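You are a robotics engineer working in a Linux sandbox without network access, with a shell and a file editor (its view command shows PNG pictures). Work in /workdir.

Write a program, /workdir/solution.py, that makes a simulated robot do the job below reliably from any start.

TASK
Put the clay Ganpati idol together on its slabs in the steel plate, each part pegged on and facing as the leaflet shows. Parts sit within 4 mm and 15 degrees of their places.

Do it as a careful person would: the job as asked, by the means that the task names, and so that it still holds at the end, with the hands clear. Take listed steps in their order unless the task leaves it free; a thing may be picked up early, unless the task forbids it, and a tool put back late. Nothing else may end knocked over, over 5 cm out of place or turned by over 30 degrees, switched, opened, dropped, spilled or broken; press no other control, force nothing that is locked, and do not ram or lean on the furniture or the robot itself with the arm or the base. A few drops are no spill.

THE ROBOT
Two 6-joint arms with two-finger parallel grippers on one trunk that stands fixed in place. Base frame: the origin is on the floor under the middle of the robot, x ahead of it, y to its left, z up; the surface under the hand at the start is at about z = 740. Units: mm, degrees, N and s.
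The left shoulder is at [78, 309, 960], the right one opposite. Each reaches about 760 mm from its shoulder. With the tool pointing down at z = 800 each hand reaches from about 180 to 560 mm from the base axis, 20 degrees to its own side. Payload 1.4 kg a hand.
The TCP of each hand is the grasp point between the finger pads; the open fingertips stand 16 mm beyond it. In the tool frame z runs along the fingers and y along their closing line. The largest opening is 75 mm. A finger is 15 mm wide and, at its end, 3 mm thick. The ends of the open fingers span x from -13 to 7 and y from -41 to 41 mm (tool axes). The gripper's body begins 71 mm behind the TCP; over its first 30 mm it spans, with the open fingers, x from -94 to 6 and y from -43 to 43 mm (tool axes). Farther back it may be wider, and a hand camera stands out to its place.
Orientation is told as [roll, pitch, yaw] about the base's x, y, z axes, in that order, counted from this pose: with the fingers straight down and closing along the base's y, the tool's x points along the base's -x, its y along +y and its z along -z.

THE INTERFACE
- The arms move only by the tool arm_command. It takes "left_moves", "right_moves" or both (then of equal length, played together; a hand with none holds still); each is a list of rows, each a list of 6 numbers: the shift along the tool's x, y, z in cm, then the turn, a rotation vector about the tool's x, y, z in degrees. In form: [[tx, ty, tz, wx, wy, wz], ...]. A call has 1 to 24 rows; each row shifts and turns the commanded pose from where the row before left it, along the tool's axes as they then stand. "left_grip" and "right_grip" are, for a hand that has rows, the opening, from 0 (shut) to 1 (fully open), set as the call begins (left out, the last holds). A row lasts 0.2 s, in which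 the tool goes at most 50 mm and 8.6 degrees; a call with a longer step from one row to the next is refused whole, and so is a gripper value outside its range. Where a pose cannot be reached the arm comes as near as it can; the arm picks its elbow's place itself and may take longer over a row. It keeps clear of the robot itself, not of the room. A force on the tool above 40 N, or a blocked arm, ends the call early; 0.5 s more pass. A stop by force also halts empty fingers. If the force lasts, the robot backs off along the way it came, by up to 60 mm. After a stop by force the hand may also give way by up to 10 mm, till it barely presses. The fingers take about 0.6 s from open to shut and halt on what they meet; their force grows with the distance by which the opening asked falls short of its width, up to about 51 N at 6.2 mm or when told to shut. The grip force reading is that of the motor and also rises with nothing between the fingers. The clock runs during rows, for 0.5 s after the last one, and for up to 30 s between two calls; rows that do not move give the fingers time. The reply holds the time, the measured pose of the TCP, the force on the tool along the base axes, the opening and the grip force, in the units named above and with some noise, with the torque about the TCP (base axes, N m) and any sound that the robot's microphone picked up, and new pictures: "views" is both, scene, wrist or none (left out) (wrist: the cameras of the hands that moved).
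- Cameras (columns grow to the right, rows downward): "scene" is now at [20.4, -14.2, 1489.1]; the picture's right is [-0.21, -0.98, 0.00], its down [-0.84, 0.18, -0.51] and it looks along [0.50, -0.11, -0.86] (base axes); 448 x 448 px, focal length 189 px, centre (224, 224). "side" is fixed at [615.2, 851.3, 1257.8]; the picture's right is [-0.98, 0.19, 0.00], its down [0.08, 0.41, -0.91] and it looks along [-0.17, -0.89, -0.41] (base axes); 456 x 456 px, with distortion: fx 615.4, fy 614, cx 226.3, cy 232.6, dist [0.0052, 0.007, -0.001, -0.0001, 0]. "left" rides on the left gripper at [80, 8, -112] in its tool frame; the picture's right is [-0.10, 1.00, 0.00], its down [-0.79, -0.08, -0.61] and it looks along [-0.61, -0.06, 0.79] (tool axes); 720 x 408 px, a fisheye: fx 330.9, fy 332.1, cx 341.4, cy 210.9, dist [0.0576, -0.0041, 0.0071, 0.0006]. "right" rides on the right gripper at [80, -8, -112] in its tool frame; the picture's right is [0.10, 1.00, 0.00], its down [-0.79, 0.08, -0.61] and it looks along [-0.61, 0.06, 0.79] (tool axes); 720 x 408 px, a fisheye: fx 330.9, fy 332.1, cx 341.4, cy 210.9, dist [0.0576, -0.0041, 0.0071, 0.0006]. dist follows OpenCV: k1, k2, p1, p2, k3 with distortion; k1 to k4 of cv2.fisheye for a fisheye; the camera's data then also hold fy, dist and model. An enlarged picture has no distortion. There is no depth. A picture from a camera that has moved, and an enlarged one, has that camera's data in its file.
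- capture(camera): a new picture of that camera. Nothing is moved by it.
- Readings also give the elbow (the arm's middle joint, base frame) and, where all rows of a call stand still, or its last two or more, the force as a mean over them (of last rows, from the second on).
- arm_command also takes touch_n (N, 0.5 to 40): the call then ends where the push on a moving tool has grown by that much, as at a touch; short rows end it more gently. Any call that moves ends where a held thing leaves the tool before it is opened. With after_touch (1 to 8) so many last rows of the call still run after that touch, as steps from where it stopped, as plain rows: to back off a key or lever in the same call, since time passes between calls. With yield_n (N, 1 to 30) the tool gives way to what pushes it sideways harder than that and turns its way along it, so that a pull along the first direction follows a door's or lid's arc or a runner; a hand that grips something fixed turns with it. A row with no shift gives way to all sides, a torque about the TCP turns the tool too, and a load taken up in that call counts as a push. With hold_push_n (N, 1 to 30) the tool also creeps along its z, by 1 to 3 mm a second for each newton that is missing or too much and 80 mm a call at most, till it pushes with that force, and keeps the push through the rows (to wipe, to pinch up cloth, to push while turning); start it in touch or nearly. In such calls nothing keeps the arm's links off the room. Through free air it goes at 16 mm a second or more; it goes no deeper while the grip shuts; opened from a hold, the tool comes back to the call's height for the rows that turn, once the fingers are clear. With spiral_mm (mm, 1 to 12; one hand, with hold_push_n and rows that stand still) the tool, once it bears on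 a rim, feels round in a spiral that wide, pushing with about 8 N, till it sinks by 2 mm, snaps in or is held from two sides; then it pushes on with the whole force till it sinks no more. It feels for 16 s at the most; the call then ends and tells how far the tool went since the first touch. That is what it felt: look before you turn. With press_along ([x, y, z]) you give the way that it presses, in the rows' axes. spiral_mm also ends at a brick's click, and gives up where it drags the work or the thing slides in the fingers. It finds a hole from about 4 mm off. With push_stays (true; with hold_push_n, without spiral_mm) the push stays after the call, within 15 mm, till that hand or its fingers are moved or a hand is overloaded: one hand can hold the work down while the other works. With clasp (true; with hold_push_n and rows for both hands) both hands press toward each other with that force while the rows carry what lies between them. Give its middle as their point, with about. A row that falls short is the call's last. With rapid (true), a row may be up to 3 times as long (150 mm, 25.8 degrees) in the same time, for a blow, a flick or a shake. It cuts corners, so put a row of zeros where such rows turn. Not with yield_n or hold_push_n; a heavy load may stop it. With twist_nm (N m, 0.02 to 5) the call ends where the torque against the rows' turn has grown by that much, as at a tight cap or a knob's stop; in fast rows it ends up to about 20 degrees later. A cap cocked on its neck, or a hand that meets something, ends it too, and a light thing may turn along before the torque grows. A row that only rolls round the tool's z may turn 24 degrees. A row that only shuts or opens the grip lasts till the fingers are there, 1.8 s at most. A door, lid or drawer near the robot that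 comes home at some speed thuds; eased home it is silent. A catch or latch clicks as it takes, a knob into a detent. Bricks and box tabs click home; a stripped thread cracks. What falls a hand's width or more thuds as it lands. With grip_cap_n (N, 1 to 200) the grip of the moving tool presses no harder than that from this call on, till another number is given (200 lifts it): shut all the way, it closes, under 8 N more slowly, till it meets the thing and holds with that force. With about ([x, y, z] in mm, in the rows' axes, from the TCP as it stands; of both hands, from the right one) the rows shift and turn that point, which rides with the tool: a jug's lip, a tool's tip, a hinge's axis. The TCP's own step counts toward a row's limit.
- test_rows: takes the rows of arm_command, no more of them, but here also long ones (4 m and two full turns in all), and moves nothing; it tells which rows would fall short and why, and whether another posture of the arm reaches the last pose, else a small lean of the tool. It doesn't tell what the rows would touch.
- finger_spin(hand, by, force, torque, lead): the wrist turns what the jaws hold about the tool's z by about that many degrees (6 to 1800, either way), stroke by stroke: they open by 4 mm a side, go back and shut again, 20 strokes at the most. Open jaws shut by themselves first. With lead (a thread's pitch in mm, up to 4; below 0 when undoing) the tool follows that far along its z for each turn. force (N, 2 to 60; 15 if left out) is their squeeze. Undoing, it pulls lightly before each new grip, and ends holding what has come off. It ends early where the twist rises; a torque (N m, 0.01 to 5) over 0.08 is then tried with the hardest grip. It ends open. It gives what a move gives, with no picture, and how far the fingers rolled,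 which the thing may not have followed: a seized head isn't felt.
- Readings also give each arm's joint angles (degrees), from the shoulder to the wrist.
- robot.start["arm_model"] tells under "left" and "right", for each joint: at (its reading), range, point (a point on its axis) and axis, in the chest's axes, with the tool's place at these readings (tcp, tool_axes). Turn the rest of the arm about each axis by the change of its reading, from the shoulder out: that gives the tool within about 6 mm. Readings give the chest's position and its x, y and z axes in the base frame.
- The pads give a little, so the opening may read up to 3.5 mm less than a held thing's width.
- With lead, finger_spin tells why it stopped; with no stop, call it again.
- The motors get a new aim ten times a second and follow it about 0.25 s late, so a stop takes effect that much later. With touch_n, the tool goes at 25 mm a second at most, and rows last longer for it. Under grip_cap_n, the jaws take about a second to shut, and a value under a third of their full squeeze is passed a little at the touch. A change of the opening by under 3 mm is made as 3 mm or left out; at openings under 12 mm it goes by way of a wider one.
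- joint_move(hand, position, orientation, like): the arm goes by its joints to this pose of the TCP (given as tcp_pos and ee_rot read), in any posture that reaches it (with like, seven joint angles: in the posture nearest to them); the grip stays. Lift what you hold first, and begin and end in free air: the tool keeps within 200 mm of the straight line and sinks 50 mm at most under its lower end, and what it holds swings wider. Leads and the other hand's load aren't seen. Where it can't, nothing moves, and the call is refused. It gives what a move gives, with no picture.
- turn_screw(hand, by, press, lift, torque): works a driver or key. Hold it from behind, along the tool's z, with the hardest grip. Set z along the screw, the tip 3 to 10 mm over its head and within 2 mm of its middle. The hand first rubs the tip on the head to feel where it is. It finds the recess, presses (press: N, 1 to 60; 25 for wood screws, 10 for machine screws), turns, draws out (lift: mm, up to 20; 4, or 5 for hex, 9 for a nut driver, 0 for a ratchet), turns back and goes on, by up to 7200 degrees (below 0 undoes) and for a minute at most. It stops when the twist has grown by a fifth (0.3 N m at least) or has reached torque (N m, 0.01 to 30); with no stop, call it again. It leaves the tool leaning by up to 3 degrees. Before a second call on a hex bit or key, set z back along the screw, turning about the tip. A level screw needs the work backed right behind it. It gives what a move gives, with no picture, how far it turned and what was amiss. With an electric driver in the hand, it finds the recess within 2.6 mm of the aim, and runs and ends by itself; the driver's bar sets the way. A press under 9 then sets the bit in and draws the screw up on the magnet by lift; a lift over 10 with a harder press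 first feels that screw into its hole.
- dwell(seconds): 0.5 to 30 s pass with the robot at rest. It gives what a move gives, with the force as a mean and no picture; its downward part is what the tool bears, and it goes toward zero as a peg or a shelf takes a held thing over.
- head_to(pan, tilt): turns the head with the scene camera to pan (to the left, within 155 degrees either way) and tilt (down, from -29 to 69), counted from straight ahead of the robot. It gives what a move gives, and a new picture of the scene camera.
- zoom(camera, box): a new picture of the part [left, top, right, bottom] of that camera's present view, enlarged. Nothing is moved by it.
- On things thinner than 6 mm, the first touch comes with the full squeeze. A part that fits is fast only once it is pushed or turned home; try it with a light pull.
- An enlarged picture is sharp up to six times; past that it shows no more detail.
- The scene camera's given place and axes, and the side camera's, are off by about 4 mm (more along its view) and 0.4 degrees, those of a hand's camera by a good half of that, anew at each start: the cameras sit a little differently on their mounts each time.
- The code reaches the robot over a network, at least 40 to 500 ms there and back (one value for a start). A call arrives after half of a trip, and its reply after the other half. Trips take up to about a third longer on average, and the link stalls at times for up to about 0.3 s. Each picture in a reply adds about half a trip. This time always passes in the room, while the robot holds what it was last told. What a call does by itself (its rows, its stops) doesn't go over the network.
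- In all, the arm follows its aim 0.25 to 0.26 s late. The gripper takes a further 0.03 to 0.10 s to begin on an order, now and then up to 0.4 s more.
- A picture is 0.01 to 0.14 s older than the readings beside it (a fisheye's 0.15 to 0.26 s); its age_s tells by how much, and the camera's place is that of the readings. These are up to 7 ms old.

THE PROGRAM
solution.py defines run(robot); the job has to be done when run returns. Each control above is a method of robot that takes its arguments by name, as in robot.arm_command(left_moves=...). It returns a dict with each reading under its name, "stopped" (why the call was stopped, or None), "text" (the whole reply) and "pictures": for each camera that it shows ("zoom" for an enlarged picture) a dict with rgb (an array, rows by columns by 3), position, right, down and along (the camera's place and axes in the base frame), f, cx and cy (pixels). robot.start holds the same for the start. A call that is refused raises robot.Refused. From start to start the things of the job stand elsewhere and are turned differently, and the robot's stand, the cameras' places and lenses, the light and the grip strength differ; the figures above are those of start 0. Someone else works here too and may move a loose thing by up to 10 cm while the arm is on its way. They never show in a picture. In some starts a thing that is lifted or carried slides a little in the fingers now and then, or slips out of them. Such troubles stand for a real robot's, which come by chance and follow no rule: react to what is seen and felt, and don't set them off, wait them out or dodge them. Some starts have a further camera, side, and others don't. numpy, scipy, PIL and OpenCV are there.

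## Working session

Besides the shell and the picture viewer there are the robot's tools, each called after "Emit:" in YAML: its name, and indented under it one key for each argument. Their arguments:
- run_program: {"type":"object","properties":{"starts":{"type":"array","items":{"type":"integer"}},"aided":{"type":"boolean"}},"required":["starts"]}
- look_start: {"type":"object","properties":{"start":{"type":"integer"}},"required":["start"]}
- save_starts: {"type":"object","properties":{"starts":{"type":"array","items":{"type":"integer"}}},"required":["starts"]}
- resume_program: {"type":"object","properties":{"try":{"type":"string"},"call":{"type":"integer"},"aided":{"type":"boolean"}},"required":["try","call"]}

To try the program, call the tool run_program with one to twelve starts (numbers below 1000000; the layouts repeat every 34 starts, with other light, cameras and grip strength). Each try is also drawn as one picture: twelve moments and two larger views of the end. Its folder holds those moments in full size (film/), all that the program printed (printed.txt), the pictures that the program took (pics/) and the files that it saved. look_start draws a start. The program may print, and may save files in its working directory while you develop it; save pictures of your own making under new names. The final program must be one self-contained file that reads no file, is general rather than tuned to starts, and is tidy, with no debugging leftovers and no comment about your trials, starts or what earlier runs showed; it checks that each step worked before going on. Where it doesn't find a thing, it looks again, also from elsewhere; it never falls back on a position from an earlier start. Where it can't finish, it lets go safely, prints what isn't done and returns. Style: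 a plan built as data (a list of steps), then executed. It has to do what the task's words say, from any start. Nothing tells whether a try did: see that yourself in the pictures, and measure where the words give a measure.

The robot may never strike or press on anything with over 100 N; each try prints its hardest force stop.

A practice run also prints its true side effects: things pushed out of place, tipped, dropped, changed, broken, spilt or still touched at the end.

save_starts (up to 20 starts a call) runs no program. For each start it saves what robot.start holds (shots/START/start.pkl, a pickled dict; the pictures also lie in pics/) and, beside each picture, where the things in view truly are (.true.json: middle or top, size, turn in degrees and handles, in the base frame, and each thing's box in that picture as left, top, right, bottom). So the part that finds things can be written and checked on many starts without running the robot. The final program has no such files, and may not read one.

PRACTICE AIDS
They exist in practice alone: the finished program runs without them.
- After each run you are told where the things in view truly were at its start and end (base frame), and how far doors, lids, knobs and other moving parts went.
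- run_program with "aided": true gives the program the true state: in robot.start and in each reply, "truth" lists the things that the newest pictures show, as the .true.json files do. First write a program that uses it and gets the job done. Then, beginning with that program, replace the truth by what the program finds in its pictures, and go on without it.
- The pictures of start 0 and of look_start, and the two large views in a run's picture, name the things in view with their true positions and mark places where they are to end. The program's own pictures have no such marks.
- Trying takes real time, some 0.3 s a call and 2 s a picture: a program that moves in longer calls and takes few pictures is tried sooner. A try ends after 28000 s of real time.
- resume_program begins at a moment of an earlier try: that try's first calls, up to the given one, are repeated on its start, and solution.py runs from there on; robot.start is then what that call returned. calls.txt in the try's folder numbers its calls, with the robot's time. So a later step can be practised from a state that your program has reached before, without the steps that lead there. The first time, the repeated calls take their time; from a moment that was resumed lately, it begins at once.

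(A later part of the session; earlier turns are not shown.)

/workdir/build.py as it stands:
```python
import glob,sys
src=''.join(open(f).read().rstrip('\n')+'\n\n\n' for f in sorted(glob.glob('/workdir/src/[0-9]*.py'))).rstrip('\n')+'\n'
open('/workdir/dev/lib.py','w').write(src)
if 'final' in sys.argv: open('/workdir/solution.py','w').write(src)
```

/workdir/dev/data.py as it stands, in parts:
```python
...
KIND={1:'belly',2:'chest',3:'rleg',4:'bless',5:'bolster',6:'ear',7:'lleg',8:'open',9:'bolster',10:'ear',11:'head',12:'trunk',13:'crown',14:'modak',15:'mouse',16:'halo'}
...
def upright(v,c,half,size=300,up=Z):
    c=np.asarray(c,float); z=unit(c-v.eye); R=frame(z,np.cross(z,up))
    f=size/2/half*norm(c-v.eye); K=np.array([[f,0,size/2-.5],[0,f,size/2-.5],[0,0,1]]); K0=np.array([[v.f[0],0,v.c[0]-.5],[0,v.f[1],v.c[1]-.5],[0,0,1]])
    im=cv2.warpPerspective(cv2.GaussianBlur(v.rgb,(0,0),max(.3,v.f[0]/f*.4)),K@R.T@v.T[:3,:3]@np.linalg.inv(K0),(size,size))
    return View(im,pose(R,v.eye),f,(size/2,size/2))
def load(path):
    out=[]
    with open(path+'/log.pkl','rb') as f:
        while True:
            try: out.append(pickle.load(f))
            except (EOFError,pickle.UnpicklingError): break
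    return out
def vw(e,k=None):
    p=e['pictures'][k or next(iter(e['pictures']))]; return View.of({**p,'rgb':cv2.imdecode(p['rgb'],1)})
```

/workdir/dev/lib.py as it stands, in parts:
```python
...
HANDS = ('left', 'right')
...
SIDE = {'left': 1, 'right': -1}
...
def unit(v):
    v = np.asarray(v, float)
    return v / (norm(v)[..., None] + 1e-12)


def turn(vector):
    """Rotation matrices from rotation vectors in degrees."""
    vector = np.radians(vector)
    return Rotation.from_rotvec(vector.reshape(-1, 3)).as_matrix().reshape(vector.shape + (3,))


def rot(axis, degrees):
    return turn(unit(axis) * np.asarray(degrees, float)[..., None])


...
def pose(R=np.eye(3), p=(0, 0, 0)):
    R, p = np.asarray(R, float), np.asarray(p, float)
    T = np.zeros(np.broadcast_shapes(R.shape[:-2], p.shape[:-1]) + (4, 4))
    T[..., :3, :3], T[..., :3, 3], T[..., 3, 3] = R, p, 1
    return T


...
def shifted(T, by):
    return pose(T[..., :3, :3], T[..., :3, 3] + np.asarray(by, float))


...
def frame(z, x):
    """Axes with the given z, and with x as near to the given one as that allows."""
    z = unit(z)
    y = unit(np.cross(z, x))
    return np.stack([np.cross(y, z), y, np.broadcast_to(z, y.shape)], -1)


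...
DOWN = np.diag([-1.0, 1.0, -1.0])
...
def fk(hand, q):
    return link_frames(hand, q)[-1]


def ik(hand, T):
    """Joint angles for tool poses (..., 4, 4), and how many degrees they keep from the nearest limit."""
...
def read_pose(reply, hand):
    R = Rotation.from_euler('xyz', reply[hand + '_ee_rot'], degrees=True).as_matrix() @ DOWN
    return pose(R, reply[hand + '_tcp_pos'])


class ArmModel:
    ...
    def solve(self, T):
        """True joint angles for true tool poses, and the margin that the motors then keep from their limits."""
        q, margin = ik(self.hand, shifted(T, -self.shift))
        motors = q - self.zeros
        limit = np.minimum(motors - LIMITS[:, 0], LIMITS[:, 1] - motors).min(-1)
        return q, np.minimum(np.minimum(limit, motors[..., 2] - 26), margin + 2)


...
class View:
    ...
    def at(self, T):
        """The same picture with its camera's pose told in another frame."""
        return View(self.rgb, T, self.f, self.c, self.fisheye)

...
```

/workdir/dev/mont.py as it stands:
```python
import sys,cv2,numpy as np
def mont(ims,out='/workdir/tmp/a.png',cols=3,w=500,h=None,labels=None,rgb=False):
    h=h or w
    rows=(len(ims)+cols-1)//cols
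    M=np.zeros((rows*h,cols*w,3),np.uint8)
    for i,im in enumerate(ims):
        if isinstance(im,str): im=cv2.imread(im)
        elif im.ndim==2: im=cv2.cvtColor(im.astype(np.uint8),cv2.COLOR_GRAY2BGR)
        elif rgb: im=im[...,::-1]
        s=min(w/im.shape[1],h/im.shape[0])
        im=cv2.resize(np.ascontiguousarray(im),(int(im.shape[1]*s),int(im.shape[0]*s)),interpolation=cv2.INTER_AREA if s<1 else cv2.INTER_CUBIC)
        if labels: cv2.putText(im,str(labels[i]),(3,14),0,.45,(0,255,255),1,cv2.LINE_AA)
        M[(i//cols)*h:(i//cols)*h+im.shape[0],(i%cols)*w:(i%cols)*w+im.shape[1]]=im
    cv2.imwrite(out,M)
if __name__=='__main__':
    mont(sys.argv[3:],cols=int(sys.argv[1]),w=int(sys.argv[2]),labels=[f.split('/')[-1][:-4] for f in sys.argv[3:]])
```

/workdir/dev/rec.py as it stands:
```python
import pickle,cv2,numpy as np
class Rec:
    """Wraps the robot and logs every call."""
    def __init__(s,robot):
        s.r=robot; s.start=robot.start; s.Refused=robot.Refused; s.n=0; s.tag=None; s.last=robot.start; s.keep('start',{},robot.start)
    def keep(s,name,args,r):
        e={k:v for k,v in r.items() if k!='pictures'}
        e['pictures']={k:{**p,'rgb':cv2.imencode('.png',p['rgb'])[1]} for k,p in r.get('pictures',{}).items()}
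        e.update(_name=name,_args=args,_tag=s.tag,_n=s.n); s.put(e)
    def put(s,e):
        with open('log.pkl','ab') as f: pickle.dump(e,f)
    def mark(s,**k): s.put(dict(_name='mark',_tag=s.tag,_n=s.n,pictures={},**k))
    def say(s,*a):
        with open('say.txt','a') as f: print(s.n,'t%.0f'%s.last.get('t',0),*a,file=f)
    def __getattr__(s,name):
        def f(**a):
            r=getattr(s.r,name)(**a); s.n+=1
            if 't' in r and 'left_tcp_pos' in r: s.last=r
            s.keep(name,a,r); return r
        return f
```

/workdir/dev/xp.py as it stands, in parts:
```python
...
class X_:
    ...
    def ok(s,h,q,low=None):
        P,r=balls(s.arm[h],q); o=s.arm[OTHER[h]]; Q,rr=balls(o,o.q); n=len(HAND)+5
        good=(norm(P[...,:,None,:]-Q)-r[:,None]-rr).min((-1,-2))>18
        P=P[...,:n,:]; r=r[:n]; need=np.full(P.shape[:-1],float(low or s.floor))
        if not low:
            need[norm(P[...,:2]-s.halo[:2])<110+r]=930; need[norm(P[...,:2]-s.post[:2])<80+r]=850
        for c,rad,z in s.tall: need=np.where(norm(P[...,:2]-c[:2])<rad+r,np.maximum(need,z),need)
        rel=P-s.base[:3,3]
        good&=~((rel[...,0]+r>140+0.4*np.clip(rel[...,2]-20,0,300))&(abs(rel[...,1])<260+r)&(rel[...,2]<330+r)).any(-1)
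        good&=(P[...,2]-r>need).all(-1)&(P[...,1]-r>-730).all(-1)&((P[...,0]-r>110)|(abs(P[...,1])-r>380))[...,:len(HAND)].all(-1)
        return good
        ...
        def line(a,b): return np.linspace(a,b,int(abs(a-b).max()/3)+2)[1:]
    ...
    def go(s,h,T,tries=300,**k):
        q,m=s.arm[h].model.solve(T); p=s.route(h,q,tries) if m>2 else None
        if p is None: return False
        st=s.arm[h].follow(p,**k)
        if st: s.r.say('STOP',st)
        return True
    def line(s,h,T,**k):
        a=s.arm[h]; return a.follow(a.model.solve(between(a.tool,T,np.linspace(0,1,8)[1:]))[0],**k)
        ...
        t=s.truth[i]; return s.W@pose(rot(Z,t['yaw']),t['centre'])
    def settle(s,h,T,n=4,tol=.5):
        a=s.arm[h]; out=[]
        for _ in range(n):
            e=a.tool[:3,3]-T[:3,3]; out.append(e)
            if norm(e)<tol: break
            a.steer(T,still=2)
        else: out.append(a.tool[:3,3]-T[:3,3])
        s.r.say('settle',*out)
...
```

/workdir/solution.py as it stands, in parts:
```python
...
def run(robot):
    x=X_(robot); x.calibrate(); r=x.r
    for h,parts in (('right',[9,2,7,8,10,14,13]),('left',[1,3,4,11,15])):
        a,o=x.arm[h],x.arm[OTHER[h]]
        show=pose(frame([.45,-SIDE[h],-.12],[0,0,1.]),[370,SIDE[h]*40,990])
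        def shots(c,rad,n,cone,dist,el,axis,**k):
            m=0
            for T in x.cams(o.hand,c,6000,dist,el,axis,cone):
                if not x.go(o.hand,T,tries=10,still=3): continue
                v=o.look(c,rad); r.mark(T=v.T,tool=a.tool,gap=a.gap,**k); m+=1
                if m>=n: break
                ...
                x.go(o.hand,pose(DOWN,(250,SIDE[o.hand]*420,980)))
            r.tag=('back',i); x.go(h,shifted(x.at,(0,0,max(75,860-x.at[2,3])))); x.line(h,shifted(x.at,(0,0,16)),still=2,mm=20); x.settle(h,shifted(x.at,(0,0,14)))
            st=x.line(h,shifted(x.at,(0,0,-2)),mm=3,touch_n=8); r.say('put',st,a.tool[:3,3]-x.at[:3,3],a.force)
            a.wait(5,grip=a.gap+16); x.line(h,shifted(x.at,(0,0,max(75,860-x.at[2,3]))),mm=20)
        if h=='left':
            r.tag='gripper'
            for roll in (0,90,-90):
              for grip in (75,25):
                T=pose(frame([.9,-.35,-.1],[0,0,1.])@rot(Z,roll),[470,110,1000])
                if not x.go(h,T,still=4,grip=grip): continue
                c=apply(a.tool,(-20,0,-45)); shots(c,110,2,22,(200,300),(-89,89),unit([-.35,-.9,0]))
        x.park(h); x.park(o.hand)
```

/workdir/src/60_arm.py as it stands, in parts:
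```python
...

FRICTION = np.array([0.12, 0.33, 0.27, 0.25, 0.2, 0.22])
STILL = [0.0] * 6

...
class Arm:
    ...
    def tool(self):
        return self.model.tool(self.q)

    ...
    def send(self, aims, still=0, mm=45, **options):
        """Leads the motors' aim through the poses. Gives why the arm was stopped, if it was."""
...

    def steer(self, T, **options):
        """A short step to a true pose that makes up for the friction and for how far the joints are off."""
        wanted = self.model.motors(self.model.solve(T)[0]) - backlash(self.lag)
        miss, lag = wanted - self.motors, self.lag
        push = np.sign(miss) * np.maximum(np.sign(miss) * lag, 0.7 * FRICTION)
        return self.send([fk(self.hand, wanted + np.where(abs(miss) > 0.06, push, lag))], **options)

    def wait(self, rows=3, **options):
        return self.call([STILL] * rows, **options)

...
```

```bash
cd /workdir; cat runs/009_start5/say.txt | cut -c1-210; grep -c . runs/009_start13/say.txt; grep "no grasp\|STOP" runs/009_start{9,13}/say.txt; cat > tmp/s.py <<'E'
import sys; sys.path.insert(0,'/workdir/dev')
from data import *
C={}
for run in sys.argv[1:]:
    L=load(run)
    for a,b in zip(L,L[1:]):
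        if b['_name']=='mark' and b['_tag'] and b['_tag'][0]=='show':
            P=b['tool']@b['G']; v=vw(a).at(b['T']); r=P[:3,:3].T@unit(v.eye-P[:3,3]); C.setdefault(b['i'],[]).append((r,v,P))
ims=[];lab=[]
for i,c in C.items():
    c.sort(key=lambda c:c[0][2])
    for r,v,P in (c[0],c[len(c)//2]):
        u=upright(v,P[:3,3],max(L[0]['truth'][i]['size'])*.6+4,320,P[:3,1]); ims.append(u.rgb); lab.append('%s az%.0f el%.0f'%(KIND[i],np.degrees(np.arctan2(r[1],r[0])),np.degrees(np.arcsin(r[2]))))
mont(ims,cols=6,w=320,labels=lab,rgb=True)
E
python tmp/s.py runs/009_start*
```

```text
49 t125 cal [0.4 1.  0.5 0.4 0.8 0.4 0.2 0.5 0.7 0.5 0.3 0.3 0.4 0.3 0.3 0.6 0.3 0.7]
53 t133 settle [ 1.  -0.9  7.1] [-1.4 -0.5 -0.4] [-0.7  0.1 -0.4]
54 t136 grip 9 22.4 17.0 [-0.1  0.2  0.6] None
55 t139 lift None 22.4 [ 0.2  0.2 -1.2]
56 t141 up 22.4 [-0.1 -0.1 -0.8]
60 t146 settle [ 0.6 -1.   3.9] [-0.2  0.  -0.1]
61 t147 put None [ 0.2 -1.4 -0. ] [-0.1  0.4  1.2]
63 t151 no grasp 2
67 t163 settle [ 1.9 -0.9  6.2] [0.9 1.2 3.7] [0.4 0.6 3. ]
68 t166 grip 7 25.8 16.3 [-0.3  0.1  6.5] None
69 t169 lift None 25.5 [ 0.4 -0.5 -1. ]
70 t171 up 25.5 [-0.1 -0.1 -1.4]
77 t180 settle [-0.3 -0.6  1.7] [-1.3  0.4 -2. ] [-0.7  1.2 -1.5] [-0.5  0.3 -0.5] [ 2.2 -0.7  0.7]
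78 t182 put None [ 0.3 -1.4  0.1] [ 0.1 -0.9  3.4]
84 t194 settle [-0.6 -1.3  7.1] [-0.3 -1.  -1.2] [-0.6 -0.7 -1.1]
85 t199 grip 8 18.6 16.3 [ 0.1 -0.2  0.3] None
86 t201 lift None 18.6 [ 0.1 -0.2 -1. ]
87 t203 up 18.6 [-0.3  0.2 -1.1]
93 t210 settle [ 0.8 -2.5  2.9] [-0.9  0.1 -1.9] [0.2 0.4 0.6] [ 0.  -0.3  0.2]
94 t212 put None [ 0.9 -2.  -0.3] [ 0.8 -0.1  0.9]
99 t222 settle [-0.2 -2.4  9.5] [-0.2 -0.2 -0.6]
100 t226 grip 10 5.7 22.2 [-0.2  0.1 -0. ] None
101 t229 lift None 5.7 [ 0.2 -0.6 -0.8]
102 t231 up 5.7 [ 0.   0.1 -0.2]
109 t239 settle [ 1.6 -1.1  2.3] [ 0.4  0.4 -1.9] [-0.6  0.3 -1.7] [-1.   2.3 -1.9] [ 0.9 -2.3  1.9]
110 t241 put None [ 0.6 -3.5 -0.1] [-0.2 -0.3  0. ]
116 t253 settle [ 1.3 -2.5  7.8] [-1.   1.5 -0. ] [-1.1  0.9  0.1]
117 t257 grip 14 17.9 16.7 [-0.5  0.2  1.2] None
118 t259 lift None 17.9 [ 0.2  0.1 -0.8]
119 t261 up 17.9 [-0.2  0.3 -0.5]
126 t270 settle [ 0.2 -2.4  3.8] [-1.5  0.3 -1. ] [ 1.3 -2.4  0.1] [ 1.9 -0.5 -0.7] [-2.1  1.  -0.9]
127 t272 put None [-0.4 -1.5  0.3] [0.4 1.  3.1]
129 t276 no grasp 13
135 t292 settle [2.3 1.8 9.8] [-2.6  1.  -1.7] [2.2 0.5 0.8]
136 t296 grip 1 54.3 16.7 [ 0.6 -0.2 -0.2] None
137 t298 lift None 54.3 [ 0.9 -0.8 -1.5]
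138 t301 up 54.3 [ 0.1 -0.  -1.6]
145 t309 settle [-0.3  1.   2.5] [-0.2  1.3 -1.4] [-1.1  0.7 -3.1] [-0.   0.2 -0.6] [-0.   0.1 -1.1]
146 t312 put None [ 0.3  1.  -0.4] [-0.5  0.1  0.6]
152 t322 settle [ 2.1  1.2 10.4] [-0.5  0.1  3.3] [-1.  -0.3  2.6]
153 t326 grip 3 25.5 16.3 [-0.8  0.5  4.1] None
154 t329 lift None 25.5 [ 0.4 -0.2 -1.3]
155 t331 up 25.5 [-0.1  0.1 -1.3]
162 t339 settle [-1.1  1.   2.6] [-0.5  1.  -0.7] [ 0.8  0.1 -0.5] [-0.2  1.  -0.7] [-0.4  0.2 -0. ]
163 t341 put None [-1.3  1.6  0.6] [-0.9  1.3  0.3]
169 t352 settle [-0.   0.8  9.6] [-2.   0.2 -0.8] [-3.3 -0.3 -1. ]
170 t356 grip 4 19.4 16.4 [0.3 0.2 0.8] None
171 t359 lift None 19.4 [ 0.5  0.3 -1.1]
172 t362 up 19.4 [-0.2 -0.1 -1.3]
179 t370 settle [0.6 2.1 5.3] [-2.2  1.4 -0.3] [-2.  -1.2 -1.3] [1.4 0.8 1.2] [-1.8  0.3 -0.8]
180 t372 put None [-0.5  1.1  2. ] [-0.2  0.6 -0.4]
182 t376 no grasp 11
186 t384 settle [ 2.1  2.3 10.7] [-1.4  0.7 -1.5] [-0.1  0.3  0.8]
187 t388 grip 15 16.3 16.4 [0.1 0.  0. ] None
188 t389 lift None 16.3 [-0.4 -0.3 -0.6]
189 t391 up 16.3 [-0.7  0.1 -0.8]
196 t400 settle [0.9 1.8 5.3] [0.  1.2 0.7] [-0.1  0.3 -1. ] [-0.6  0.8 -0.1] [-0.7 -0.7  1.3]
197 t402 put None [ 1.4 -1.7  2.6] [1.  0.4 0.8]
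53
runs/009_start9/say.txt:47 t120 no grasp 9
runs/009_start9/say.txt:47 t120 no grasp 2
runs/009_start9/say.txt:81 t191 no grasp 10
runs/009_start9/say.txt:98 t226 no grasp 13
runs/009_start9/say.txt:147 t324 no grasp 11
runs/009_start13/say.txt:50 t120 no grasp 9
runs/009_start13/say.txt:102 t224 no grasp 10
runs/009_start13/say.txt:102 t224 no grasp 14
runs/009_start13/say.txt:102 t224 no grasp 13Traceback (most recent call last):
  File "/workdir/tmp/s.py", line 14, in <module>
    mont(ims,cols=6,w=320,labels=lab,rgb=True)
    ~~~~^^^^^^^^^^^^^^^^^^^^^^^^^^^^^^^^^^^^^^
  File "/workdir/dev/mont.py", line 14, in mont
    cv2.imwrite(out,M)
    ~~~~~~~~~~~^^^^^^^
cv2.error: OpenCV(4.12.0) /io/opencv/modules/imgcodecs/src/loadsave.cpp:1146: error: (-215:Assertion failed) !_img.empty() in function 'imwrite'
```

View /workdir/tmp/a.png

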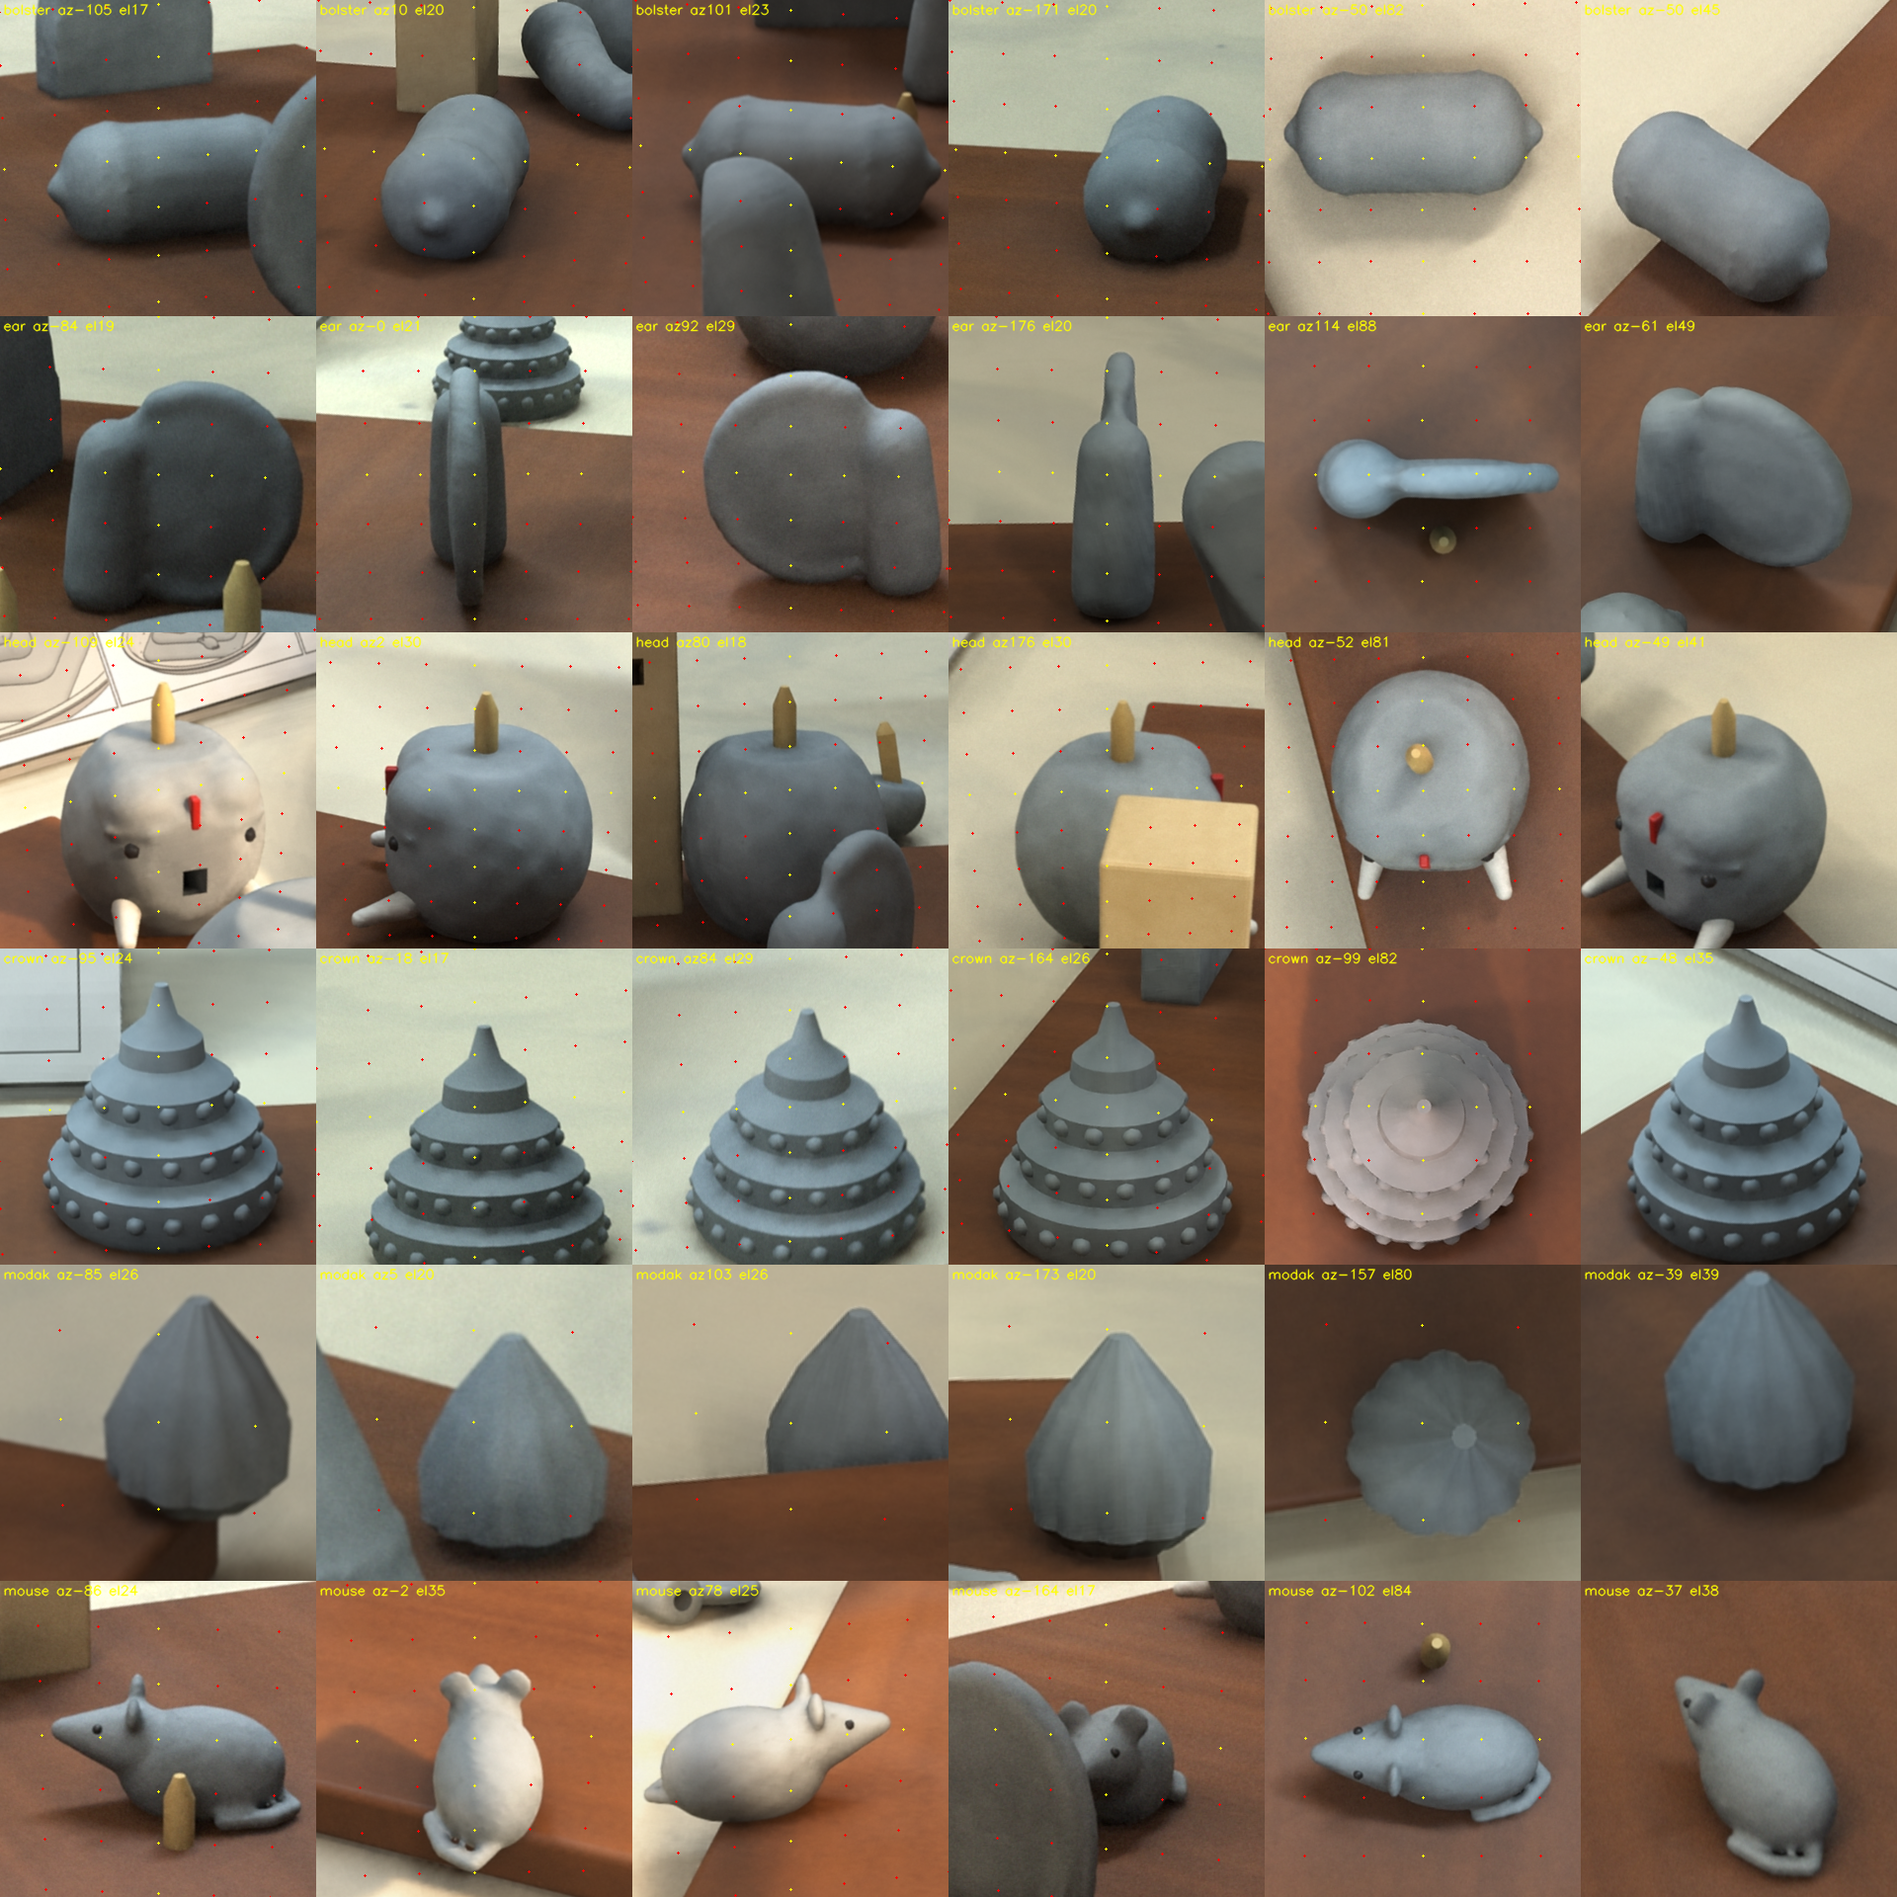

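```bash
cd /workdir; cat > tmp/s2.py <<'E'
import sys; sys.path.insert(0,'/workdir/dev')
from data import *
np.set_printoptions(precision=2)
rows=[]
for run in sys.argv[1:]:
    L=load(run); aim={h:read_pose(L[0],h) for h in HANDS}; prev={h:(ik(h,aim[h])[0],)*2 for h in HANDS}
    for e in L:
        if e['_name']!='arm_command': continue
        for h in HANDS:
            mv=e['_args'].get(h+'_moves')
            if not mv: continue
            for r in mv: aim[h]=aim[h]@pose(turn(np.array(r[3:])),np.array(r[:3])*10)
            q=ik(h,read_pose(e,h))[0]; c=ik(h,aim[h])[0]
            if len(mv)==3 and not any(mv[-1]): rows.append(np.stack([prev[h][1]-prev[h][0],c-prev[h][0],q-prev[h][0],c-q]))
            prev[h]=(q,c)
R=np.array(rows); print(R.shape)
import cv2
ims=[]
for j in range(6):
    im=np.full((400,400,3),255,np.uint8); cv2.line(im,(0,200),(400,200),(200,200,200)); cv2.line(im,(200,0),(200,400),(200,200,200)); cv2.line(im,(0,400),(400,0),(200,200,200))
    for k in(-1,-.5,.5,1): cv2.line(im,(int(200+130*k),190),(int(200+130*k),210),(0,0,0))
    for l0,l1,d,l2 in R[:,:,j]: cv2.circle(im,(int(200+130*l1),int(200-130*d)),2,(255,0,0) if l0>0 else (0,0,255),-1)
    ims.append(im)
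mont(ims,cols=3,w=400)
for h in HANDS: print(ik(h,pose(frame([.45,-SIDE[h],-.12],[0,0,1.]),[370,SIDE[h]*40,990])),ik(h,pose(frame([.45,-SIDE[h],-.12],[0,0,-1.]),[370,SIDE[h]*40,990])))
E
python tmp/s2.py runs/009_start*
```

```text
(135, 4, 6)
(array([ -23.59,   17.76,  155.49,  -74.85,  -41.88, -174.37]), np.float64(-56.369957873220756)) (array([-24.96,  -3.95, 147.36, -45.18, -40.52,   5.37]), np.float64(27.63939487028108))
(array([ 23.59,  17.76, 155.49, -74.85,  41.88, 174.37]), np.float64(-56.369957873220756)) (array([ 24.96,  -3.95, 147.36, -45.18,  40.52,  -5.37]), np.float64(27.63939487028108))
```

View /workdir/tmp/a.png

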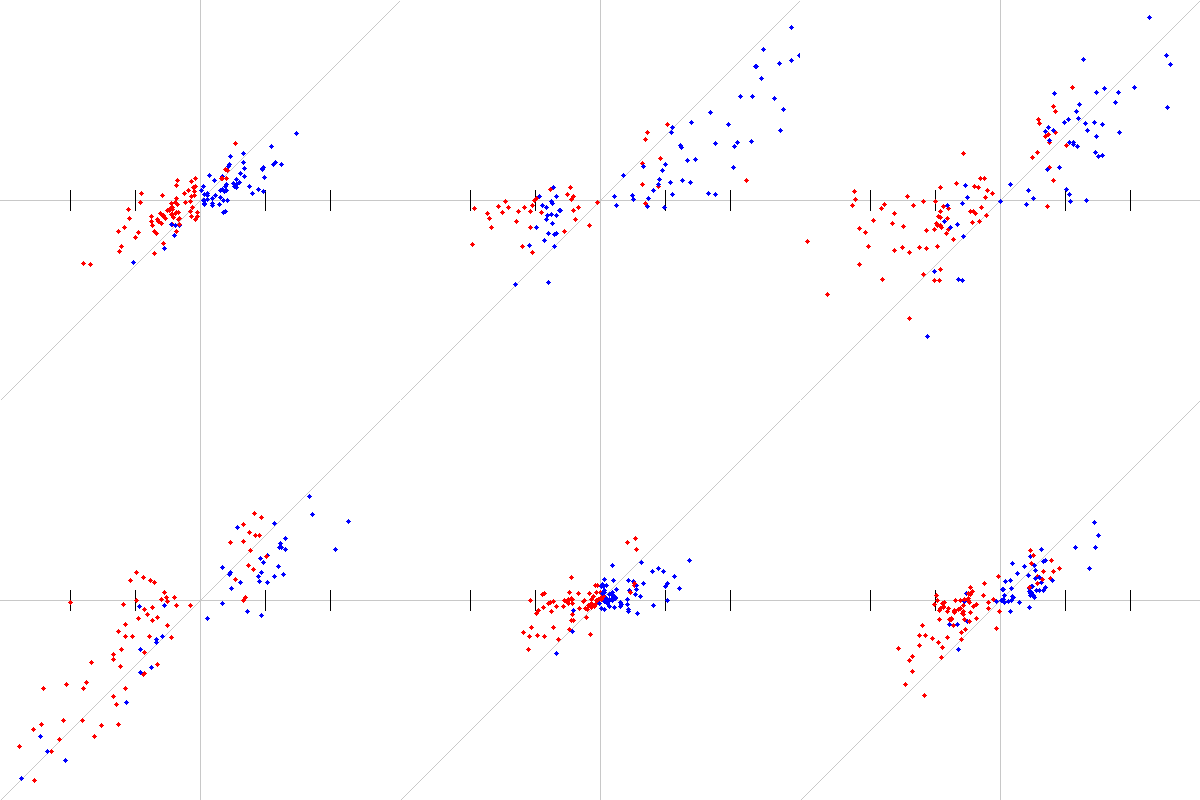

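```bash
cd /workdir; cat >> tmp/s2.py <<'E'
for j in range(6):
    l0,l1,d,l2=R[:,:,j].T; dc=l1-l0; k=abs(dc)<1.5
    for name,A in (('dc',np.c_[dc]),('dc,l0',np.c_[dc,l0]),('dc,l0,1',np.c_[dc,l0,l0*0+1]),('+sgn',np.c_[dc,l0,l0*0+1,np.tanh(dc/.1)])):
        w=np.linalg.lstsq(A[k],d[k],rcond=None)[0]; print(j,name,w,'%.3f'%np.std(d[k]-A[k]@w),end=' | ')
    print()
E
python tmp/s2.py runs/009_start* | tail -6
```

```text
0 dc [0.85] 0.092 | 0 dc,l0 [0.78 0.19] 0.087 | 0 dc,l0,1 [0.78 0.19 0.01] 0.087 | 0 +sgn [ 0.83  0.21  0.01 -0.02] 0.087 | 
1 dc [0.72] 0.251 | 1 dc,l0 [0.64 0.35] 0.225 | 1 dc,l0,1 [0.63 0.27 0.1 ] 0.221 | 1 +sgn [ 0.83  0.34  0.08 -0.18] 0.208 | 
2 dc [0.94] 0.226 | 2 dc,l0 [0.91 0.13] 0.217 | 2 dc,l0,1 [0.86 0.21 0.09] 0.215 | 2 +sgn [0.86 0.21 0.09 0.  ] 0.215 | 
3 dc [0.94] 0.277 | 3 dc,l0 [0.92 0.09] 0.276 | 3 dc,l0,1 [ 0.9   0.05 -0.04] 0.276 | 3 +sgn [ 0.95  0.07 -0.04 -0.04] 0.275 | 
4 dc [0.69] 0.098 | 4 dc,l0 [0.65 0.1 ] 0.096 | 4 dc,l0,1 [0.64 0.1  0.01] 0.096 | 4 +sgn [ 1.05  0.21  0.01 -0.11] 0.093 | 
5 dc [0.69] 0.141 | 5 dc,l0 [0.59 0.37] 0.119 | 5 dc,l0,1 [0.59 0.42 0.03] 0.119 | 5 +sgn [ 0.73  0.46  0.03 -0.05] 0.118 | 
```

```bash
cd /workdir; python - <<'E'
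import re
s=open('src/60_arm.py').read()
a=s.index("    def steer("); b=s.index("    def wait(")
s=s[:a]+'''    def steer(self, T, gain=1.0, **options):
        """A short step toward a true pose that goes on from where the joints have come to rest."""
        miss = self.model.solve(T)[0] - self.q
        return self.send([fk(self.hand, self.motors + self.lag + gain * miss)], **options)

'''+s[b:]
s=s.replace("FRICTION = np.array([0.12, 0.33, 0.27, 0.25, 0.2, 0.22])\n","")
open('src/60_arm.py','w').write(s)
s=open('dev/xp.py').read()
s=s.replace("<110+r]=930","<45+r]=915").replace("a.steer(T,still=2)","a.steer(T,gain=gain,still=2)").replace("tol=.5):","tol=.5,gain=.85):")
open('dev/xp.py','w').write(s)
s=open('solution.py').read()
s=s.replace("[0,0,1.]),[370,SIDE[h]*40,990])","[0,0,-1.]),[370,SIDE[h]*40,1010])").replace("frame([.9,-.35,-.1],[0,0,1.])","frame([.9,-.35,-.1],[0,0,-1.])")
s=s.replace("    for h,parts in","""    a=x.arm['right']; r.tag='steer'
    for k in range(4):
        T=shifted(pose(rot(Z,x.rng.uniform(-90,90))@rot(Y,-x.rng.uniform(0,20))@DOWN,x.base[:3,3]),(x.rng.uniform(-50,20),x.rng.uniform(-50,50),110))
        if not x.go('right',T,still=2): continue
        x.settle('right',T,5,.2,gain=(.6,1)[k%2]); T=shifted(T,(0,0,-10)); x.settle('right',T,5,.2,gain=(.6,1)[k%2])
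        for d in (.5,1,2):
          for ax in (X,Y):
            out=[]
            for sg in (1,1,1,-1,-1,-1):
                p=a.tool[:3,3]; a.send([shifted(a.aim,ax*d*sg)],still=2); out.append(a.tool[:3,3]-p)
            if k<2: r.say('step',d,*out)
    for h,parts in""")
open('solution.py','w').write(s)
E
python build.py
```

```text
(no output)
```

Emit:
run_program:
  starts: [9,13,5]
  aided: true

```text
start 9: the program ran to its end; ended at 1204 s after 574 calls; force stops 0; side effects: none; picture: runs/010_start9/film.png
truly, at the start (base frame, mm): idol base middle [433.0, -140.0, 760.0], turned -90.0 degrees; belly ball middle [428.0, 90.0, 780.0], turned -90.0 degrees; chest piece middle [412.0, -381.0, 773.0], turned 6.0 degrees; right leg middle [290.0, 125.0, 769.0], turned -77.0 degrees; blessing arm middle [284.0, 232.0, 776.0], turned -67.0 degrees; bolster middle [400.0, 332.0, 751.0], turned 57.0 degrees; ear middle [268.0, 366.0, 745.0], turned 46.0 degrees; left leg middle [311.0, -376.0, 769.0], turned -95.0 degrees; open-handed arm middle [307.0, -471.0, 776.0], turned -89.0 degrees; bolster middle [406.0, -486.0, 763.0], turned -5.0 degrees; ear middle [483.0, -519.0, 773.0], turned -109.0 degrees; elephant head middle [539.0, 141.0, 778.0], turned 104.0 degrees; trunk middle [631.0, 272.0, 756.0], turned 132.0 degrees; crown middle [527.0, -346.0, 774.0], turned -89.0 degrees; little modak middle [331.0, -556.0, 763.0], turned 106.0 degrees; little mouse middle [411.0, 270.0, 761.0], turned 57.0 degrees
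truly, at the end (base frame, mm): idol base middle [433.0, -140.0, 760.0], turned -90.0 degrees; belly ball middle [428.0, 91.0, 780.0], turned -90.0 degrees; chest piece middle [415.0, -380.0, 773.0], turned 6.0 degrees; right leg middle [292.0, 126.0, 769.0], turned -75.0 degrees; blessing arm middle [285.0, 229.0, 776.0], turned -64.0 degrees; bolster middle [400.0, 332.0, 751.0], turned 57.0 degrees; ear middle [268.0, 366.0, 745.0], turned 46.0 degrees; left leg middle [314.0, -378.0, 769.0], turned -96.0 degrees; open-handed arm middle [308.0, -466.0, 776.0], turned -92.0 degrees; bolster middle [407.0, -487.0, 763.0], turned -5.0 degrees; ear middle [483.0, -519.0, 773.0], turned -109.0 degrees; elephant head middle [539.0, 141.0, 778.0], turned 104.0 degrees; trunk middle [631.0, 272.0, 756.0], turned 132.0 degrees; crown middle [527.0, -344.0, 774.0], turned -89.0 degrees; little modak middle [333.0, -557.0, 763.0], turned 106.0 degrees; little mouse middle [409.0, 272.0, 761.0], turned 60.0 degrees

start 13: the program ran to its end; ended at 1208 s after 616 calls; force stops 0; side effects: none; picture: runs/010_start13/film.png
truly, at the start (base frame, mm): idol base middle [422.0, -149.0, 760.0], turned -91.0 degrees; belly ball middle [428.0, 90.0, 780.0], turned -90.0 degrees; chest piece middle [428.0, -385.0, 773.0], turned -78.0 degrees; right leg middle [268.0, 84.0, 769.0], turned 159.0 degrees; blessing arm middle [406.0, 272.0, 776.0], turned 175.0 degrees; bolster middle [369.0, 349.0, 751.0], turned 153.0 degrees; ear middle [280.0, 248.0, 773.0], turned -142.0 degrees; left leg middle [300.0, -369.0, 769.0], turned 6.0 degrees; open-handed arm middle [302.0, -481.0, 776.0], turned -90.0 degrees; bolster middle [396.0, -491.0, 763.0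], turned -119.0 degrees; ear middle [453.0, -520.0, 773.0], turned -90.0 degrees; elephant head middle [505.0, 60.0, 778.0], turned -3.0 degrees; trunk middle [517.0, 169.0, 771.0], turned -41.0 degrees; crown middle [523.0, -360.0, 774.0], turned -90.0 degrees; little modak middle [383.0, -548.0, 763.0], turned -11.0 degrees; little mouse middle [283.0, 361.0, 749.0], turned -58.0 degrees
truly, at the end (base frame, mm): idol base middle [422.0, -149.0, 760.0], turned -91.0 degrees; belly ball middle [428.0, 88.0, 780.0], turned -90.0 degrees; chest piece middle [428.0, -388.0, 773.0], turned -78.0 degrees; right leg middle [272.0, 82.0, 769.0], turned 160.0 degrees; blessing arm middle [403.0, 273.0, 776.0], turned -180.0 degrees; bolster middle [369.0, 349.0, 751.0], turned 153.0 degrees; ear middle [280.0, 248.0, 773.0], turned -142.0 degrees; left leg middle [303.0, -370.0, 769.0], turned 8.0 degrees; open-handed arm middle [301.0, -480.0, 776.0], turned -91.0 degrees; bolster middle [397.0, -494.0, 763.0], turned -119.0 degrees; ear middle [453.0, -520.0, 773.0], turned -90.0 degrees; elephant head middle [505.0, 61.0, 778.0], turned -3.0 degrees; trunk middle [517.0, 169.0, 771.0], turned -41.0 degrees; crown middle [525.0, -360.0, 774.0], turned -90.0 degrees; little modak middle [329.0, -543.0, 763.0], turned -7.0 degrees; little mouse middle [286.0, 364.0, 749.0], turned -54.0 degrees

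start 5: the program ran to its end; ended at 1204 s after 590 calls; force stops 0; side effects: none; picture: runs/010_start5/film.png
truly, at the start (base frame, mm): idol base middle [427.0, -147.0, 760.0], turned -88.0 degrees; belly ball middle [428.0, 90.0, 780.0], turned -90.0 degrees; chest piece middle [459.0, -457.0, 773.0], turned 90.0 degrees; right leg middle [298.0, 97.0, 769.0], turned 148.0 degrees; blessing arm middle [347.0, 341.0, 764.0], turned -73.0 degrees; bolster middle [479.0, 305.0, 757.0], turned 96.0 degrees; ear middle [223.0, 214.0, 750.0], turned -137.0 degrees; left leg middle [281.0, -399.0, 769.0], turned -21.0 degrees; open-handed arm middle [302.0, -481.0, 776.0], turned -90.0 degrees; bolster middle [302.0, -529.0, 763.0], turned -21.0 degrees; ear middle [351.0, -538.0, 773.0], turned -95.0 degrees; elephant head middle [559.0, 152.0, 778.0], turned -78.0 degrees; trunk middle [551.0, 252.0, 763.0], turned 74.0 degrees; crown middle [523.0, -360.0, 774.0], turned -90.0 degrees; little modak middle [252.0, -516.0, 763.0], turned -99.0 degrees; little mouse middle [375.0, 195.0, 761.0], turned -158.0 degrees
truly, at the end (base frame, mm): idol base middle [427.0, -147.0, 760.0], turned -88.0 degrees; belly ball middle [428.0, 92.0, 780.0], turned -91.0 degrees; chest piece middle [459.0, -457.0, 773.0], turned 90.0 degrees; right leg middle [301.0, 95.0, 769.0], turned 148.0 degrees; blessing arm middle [349.0, 334.0, 764.0], turned -65.0 degrees; bolster middle [479.0, 305.0, 757.0], turned 96.0 degrees; ear middle [223.0, 214.0, 750.0], turned -137.0 degrees; left leg middle [284.0, -401.0, 769.0], turned -21.0 degrees; open-handed arm middle [302.0, -476.0, 776.0], turned -92.0 degrees; bolster middle [304.0, -529.0, 763.0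], turned -21.0 degrees; ear middle [353.0, -541.0, 773.0], turned -91.0 degrees; elephant head middle [559.0, 152.0, 778.0], turned -78.0 degrees; trunk middle [551.0, 252.0, 763.0], turned 74.0 degrees; crown middle [525.0, -359.0, 774.0], turned -90.0 degrees; little modak middle [254.0, -515.0, 763.0], turned -99.0 degrees; little mouse middle [377.0, 192.0, 761.0], turned -156.0 degrees
```

```bash
cd /workdir; sed -n 2,22p runs/010_start5/say.txt | cut -c1-150; grep "grip 2\|grip 13\|grip 11\|grip 14" runs/010*/say.txt; python tmp/s.py runs/010_start*
```

```text
57 t142 settle [-1.  -0.8  0.9] [ 1.4 -0.1  0.5] [ 0.1 -0.2  0.6] [ 0.3 -0.4  0.5] [ 0.1  0.2 -0.6] [-1.3 -0.3 -1.5]
62 t149 settle [-1.3 -0.3  8.5] [1.1 1.7 5.6] [-0.8  0.2  1. ] [-0.9  0.   0.5] [0.3 0.  0.6] [ 0.3 -0.   0.6]
68 t156 step 0.5 [-0.   0.1 -0.1] [-0.2 -0.4 -1.8] [-0.2  0.3 -0.1] [ 0.1 -0.3 -0. ] [ 0.2 -0.1 -0. ] [ 0.  -0.1 -0. ]
74 t164 step 0.5 [ 0.1 -0.2  0. ] [-0.2  1.1  0.1] [-0.1  0.4  0. ] [-0.  -0.1 -0. ] [ 0.3 -0.7 -0. ] [ 0.2 -0.5 -0. ]
80 t172 step 1 [-0.2  0.1 -0.1] [ 0.3 -0.1 -0.4] [1.  0.4 0.2] [ 0.1 -0.1  0.1] [ 0.2 -0.3  0.1] [-0.9  0.1 -0.7]
86 t179 step 1 [-0.4  0.1 -0.5] [ 0.2 -0.4  0. ] [-0.4  1.2  0.3] [ 0.1 -0.  -0. ] [-0.2  0.4 -0.1] [-0.  -0.8 -0.1]
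92 t187 step 2 [ 0.  -0.   0.1] [3.3 0.7 2. ] [ 1.6 -0.3 -0.4] [ 0.  -0.1 -0.1] [-3.1 -0.3 -2.4] [-1.8 -0.5 -0.2]
98 t195 step 2 [-0.1  0.6  0.4] [-0.7  1.4  0.1] [-0.4  2.6 -0.1] [ 0.1 -0.8  0.2] [ 0.4 -0.6  0.1] [-0.7 -2.6 -1. ]
104 t203 settle [-3.1 -2.9 -4.9] [ 0.7 -0.8  0.3] [0.5 0.9 0.4] [0.7 0.3 2. ] [1.6 0.6 2.1] [1.2 0.6 1.8]
109 t210 settle [ 1.2  0.6 11.8] [-1.6 -0.6 -0.6] [-1.2  0.2 -0.9] [ 0.   0.4 -0.2] [ 0.   0.2 -0.1] [ 0.3 -0.3 -0.4]
115 t217 step 0.5 [0.2 0.4 0.1] [1.5 0.1 0.5] [-0.1  0.2  0. ] [-0.1  0.   0.1] [-0.2 -0.7 -0.3] [ 0.  -0.1 -0.1]
121 t225 step 0.5 [-0.1  0.1  0.1] [-0.3  0.7  0.1] [ 0.1 -0.2  0. ] [ 0.2 -0.2 -0. ] [-0.3  0.1 -0.3] [-0.2  0.2 -0. ]
127 t232 step 1 [ 0.4 -1.  -0.1] [0.2 0.4 0.5] [1.8 1.3 0.6] [ 0.1 -0.1 -0. ] [-1.3 -1.  -1. ] [-1.   0.2 -0.6]
133 t240 step 1 [ 0.1 -0.3  0. ] [-0.3  0.5  0. ] [-0.3  1.3  0.1] [-0.   0.1 -0. ] [ 0.1 -0.9 -0.2] [-0.3 -0.1 -0.2]
139 t248 step 2 [ 0.5 -0.8 -0. ] [ 1.8 -0.   0.8] [3.2 1.2 0.9] [ 0.  -0.1  0. ] [-2.6 -0.6 -2.2] [-2.9 -1.1 -1.1]
145 t255 step 2 [-0.3  0.8 -0.1] [-0.7  1.9  0. ] [-0.6  1.5  0.3] [-0.  -0.2 -0. ] [ 0.3 -0.5 -0.1] [ 1. -2.  0.]
151 t267 settle [-0.6 -1.  -0. ] [-0.6 -1.   0. ] [ 0.9 -0.4  0.3] [0.3 0.7 0.4] [0.2 0.8 0.4] [-0.4  0.4 -0.3]
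156 t273 settle [-0.4  0.4  9.7] [1.4 0.2 5.8] [ 0.5 -0.6  1.8] [-0.5 -0.5 -0.9] [-0.7 -0.2 -1. ] [-0.7 -0.4 -0.9]
198 t330 settle [-2.   1.   0.1] [ 1.4 -0.1  0.5] [ 0.7 -0.9 -1.5] [-0.7 -0.8 -1.6] [ 0.  -0.3  0.4] [ 1.4 -0.4 -0.5]
203 t336 settle [ 1.4 -0.4  9.5] [1.  0.5 4.4] [-0.9  0.2 -1.2] [-1.6 -0.6 -2.7] [-0.4 -0.8 -1.9] [-0.1  0.1 -0.5]
243 t389 settle [ 0.5 -3.5  7.4] [-1.5 -0.4  1.6] [-0.2  1.1 -0.2]
runs/010_start13/say.txt:280 t461 grip 2 42.8 15.7 [ 0.3 -0.2  0.2] None
runs/010_start13/say.txt:376 t674 grip 14 0.0 0.1 [ 0.1 -0.1  0.3] None
runs/010_start13/say.txt:410 t752 grip 13 42.0 16.0 [-0.2 -0.1  0.3] None
runs/010_start13/say.txt:539 t1042 grip 11 44.5 16.6 [ 0.  -0.1  0.3] None
runs/010_start5/say.txt:368 t691 grip 14 17.9 16.0 [ 0.1 -0.   0.5] None
runs/010_start5/say.txt:399 t760 grip 13 42.2 16.3 [-0.2 -0.3  0. ] None
runs/010_start9/say.txt:272 t478 grip 2 42.8 16.7 [-0.7  0.   0.2] None
runs/010_start9/say.txt:365 t689 grip 14 17.6 16.6 [-0.1  0.2  0.1] None
runs/010_start9/say.txt:398 t768 grip 13 42.0 16.8 [0.1 0.1 0.1] None
```

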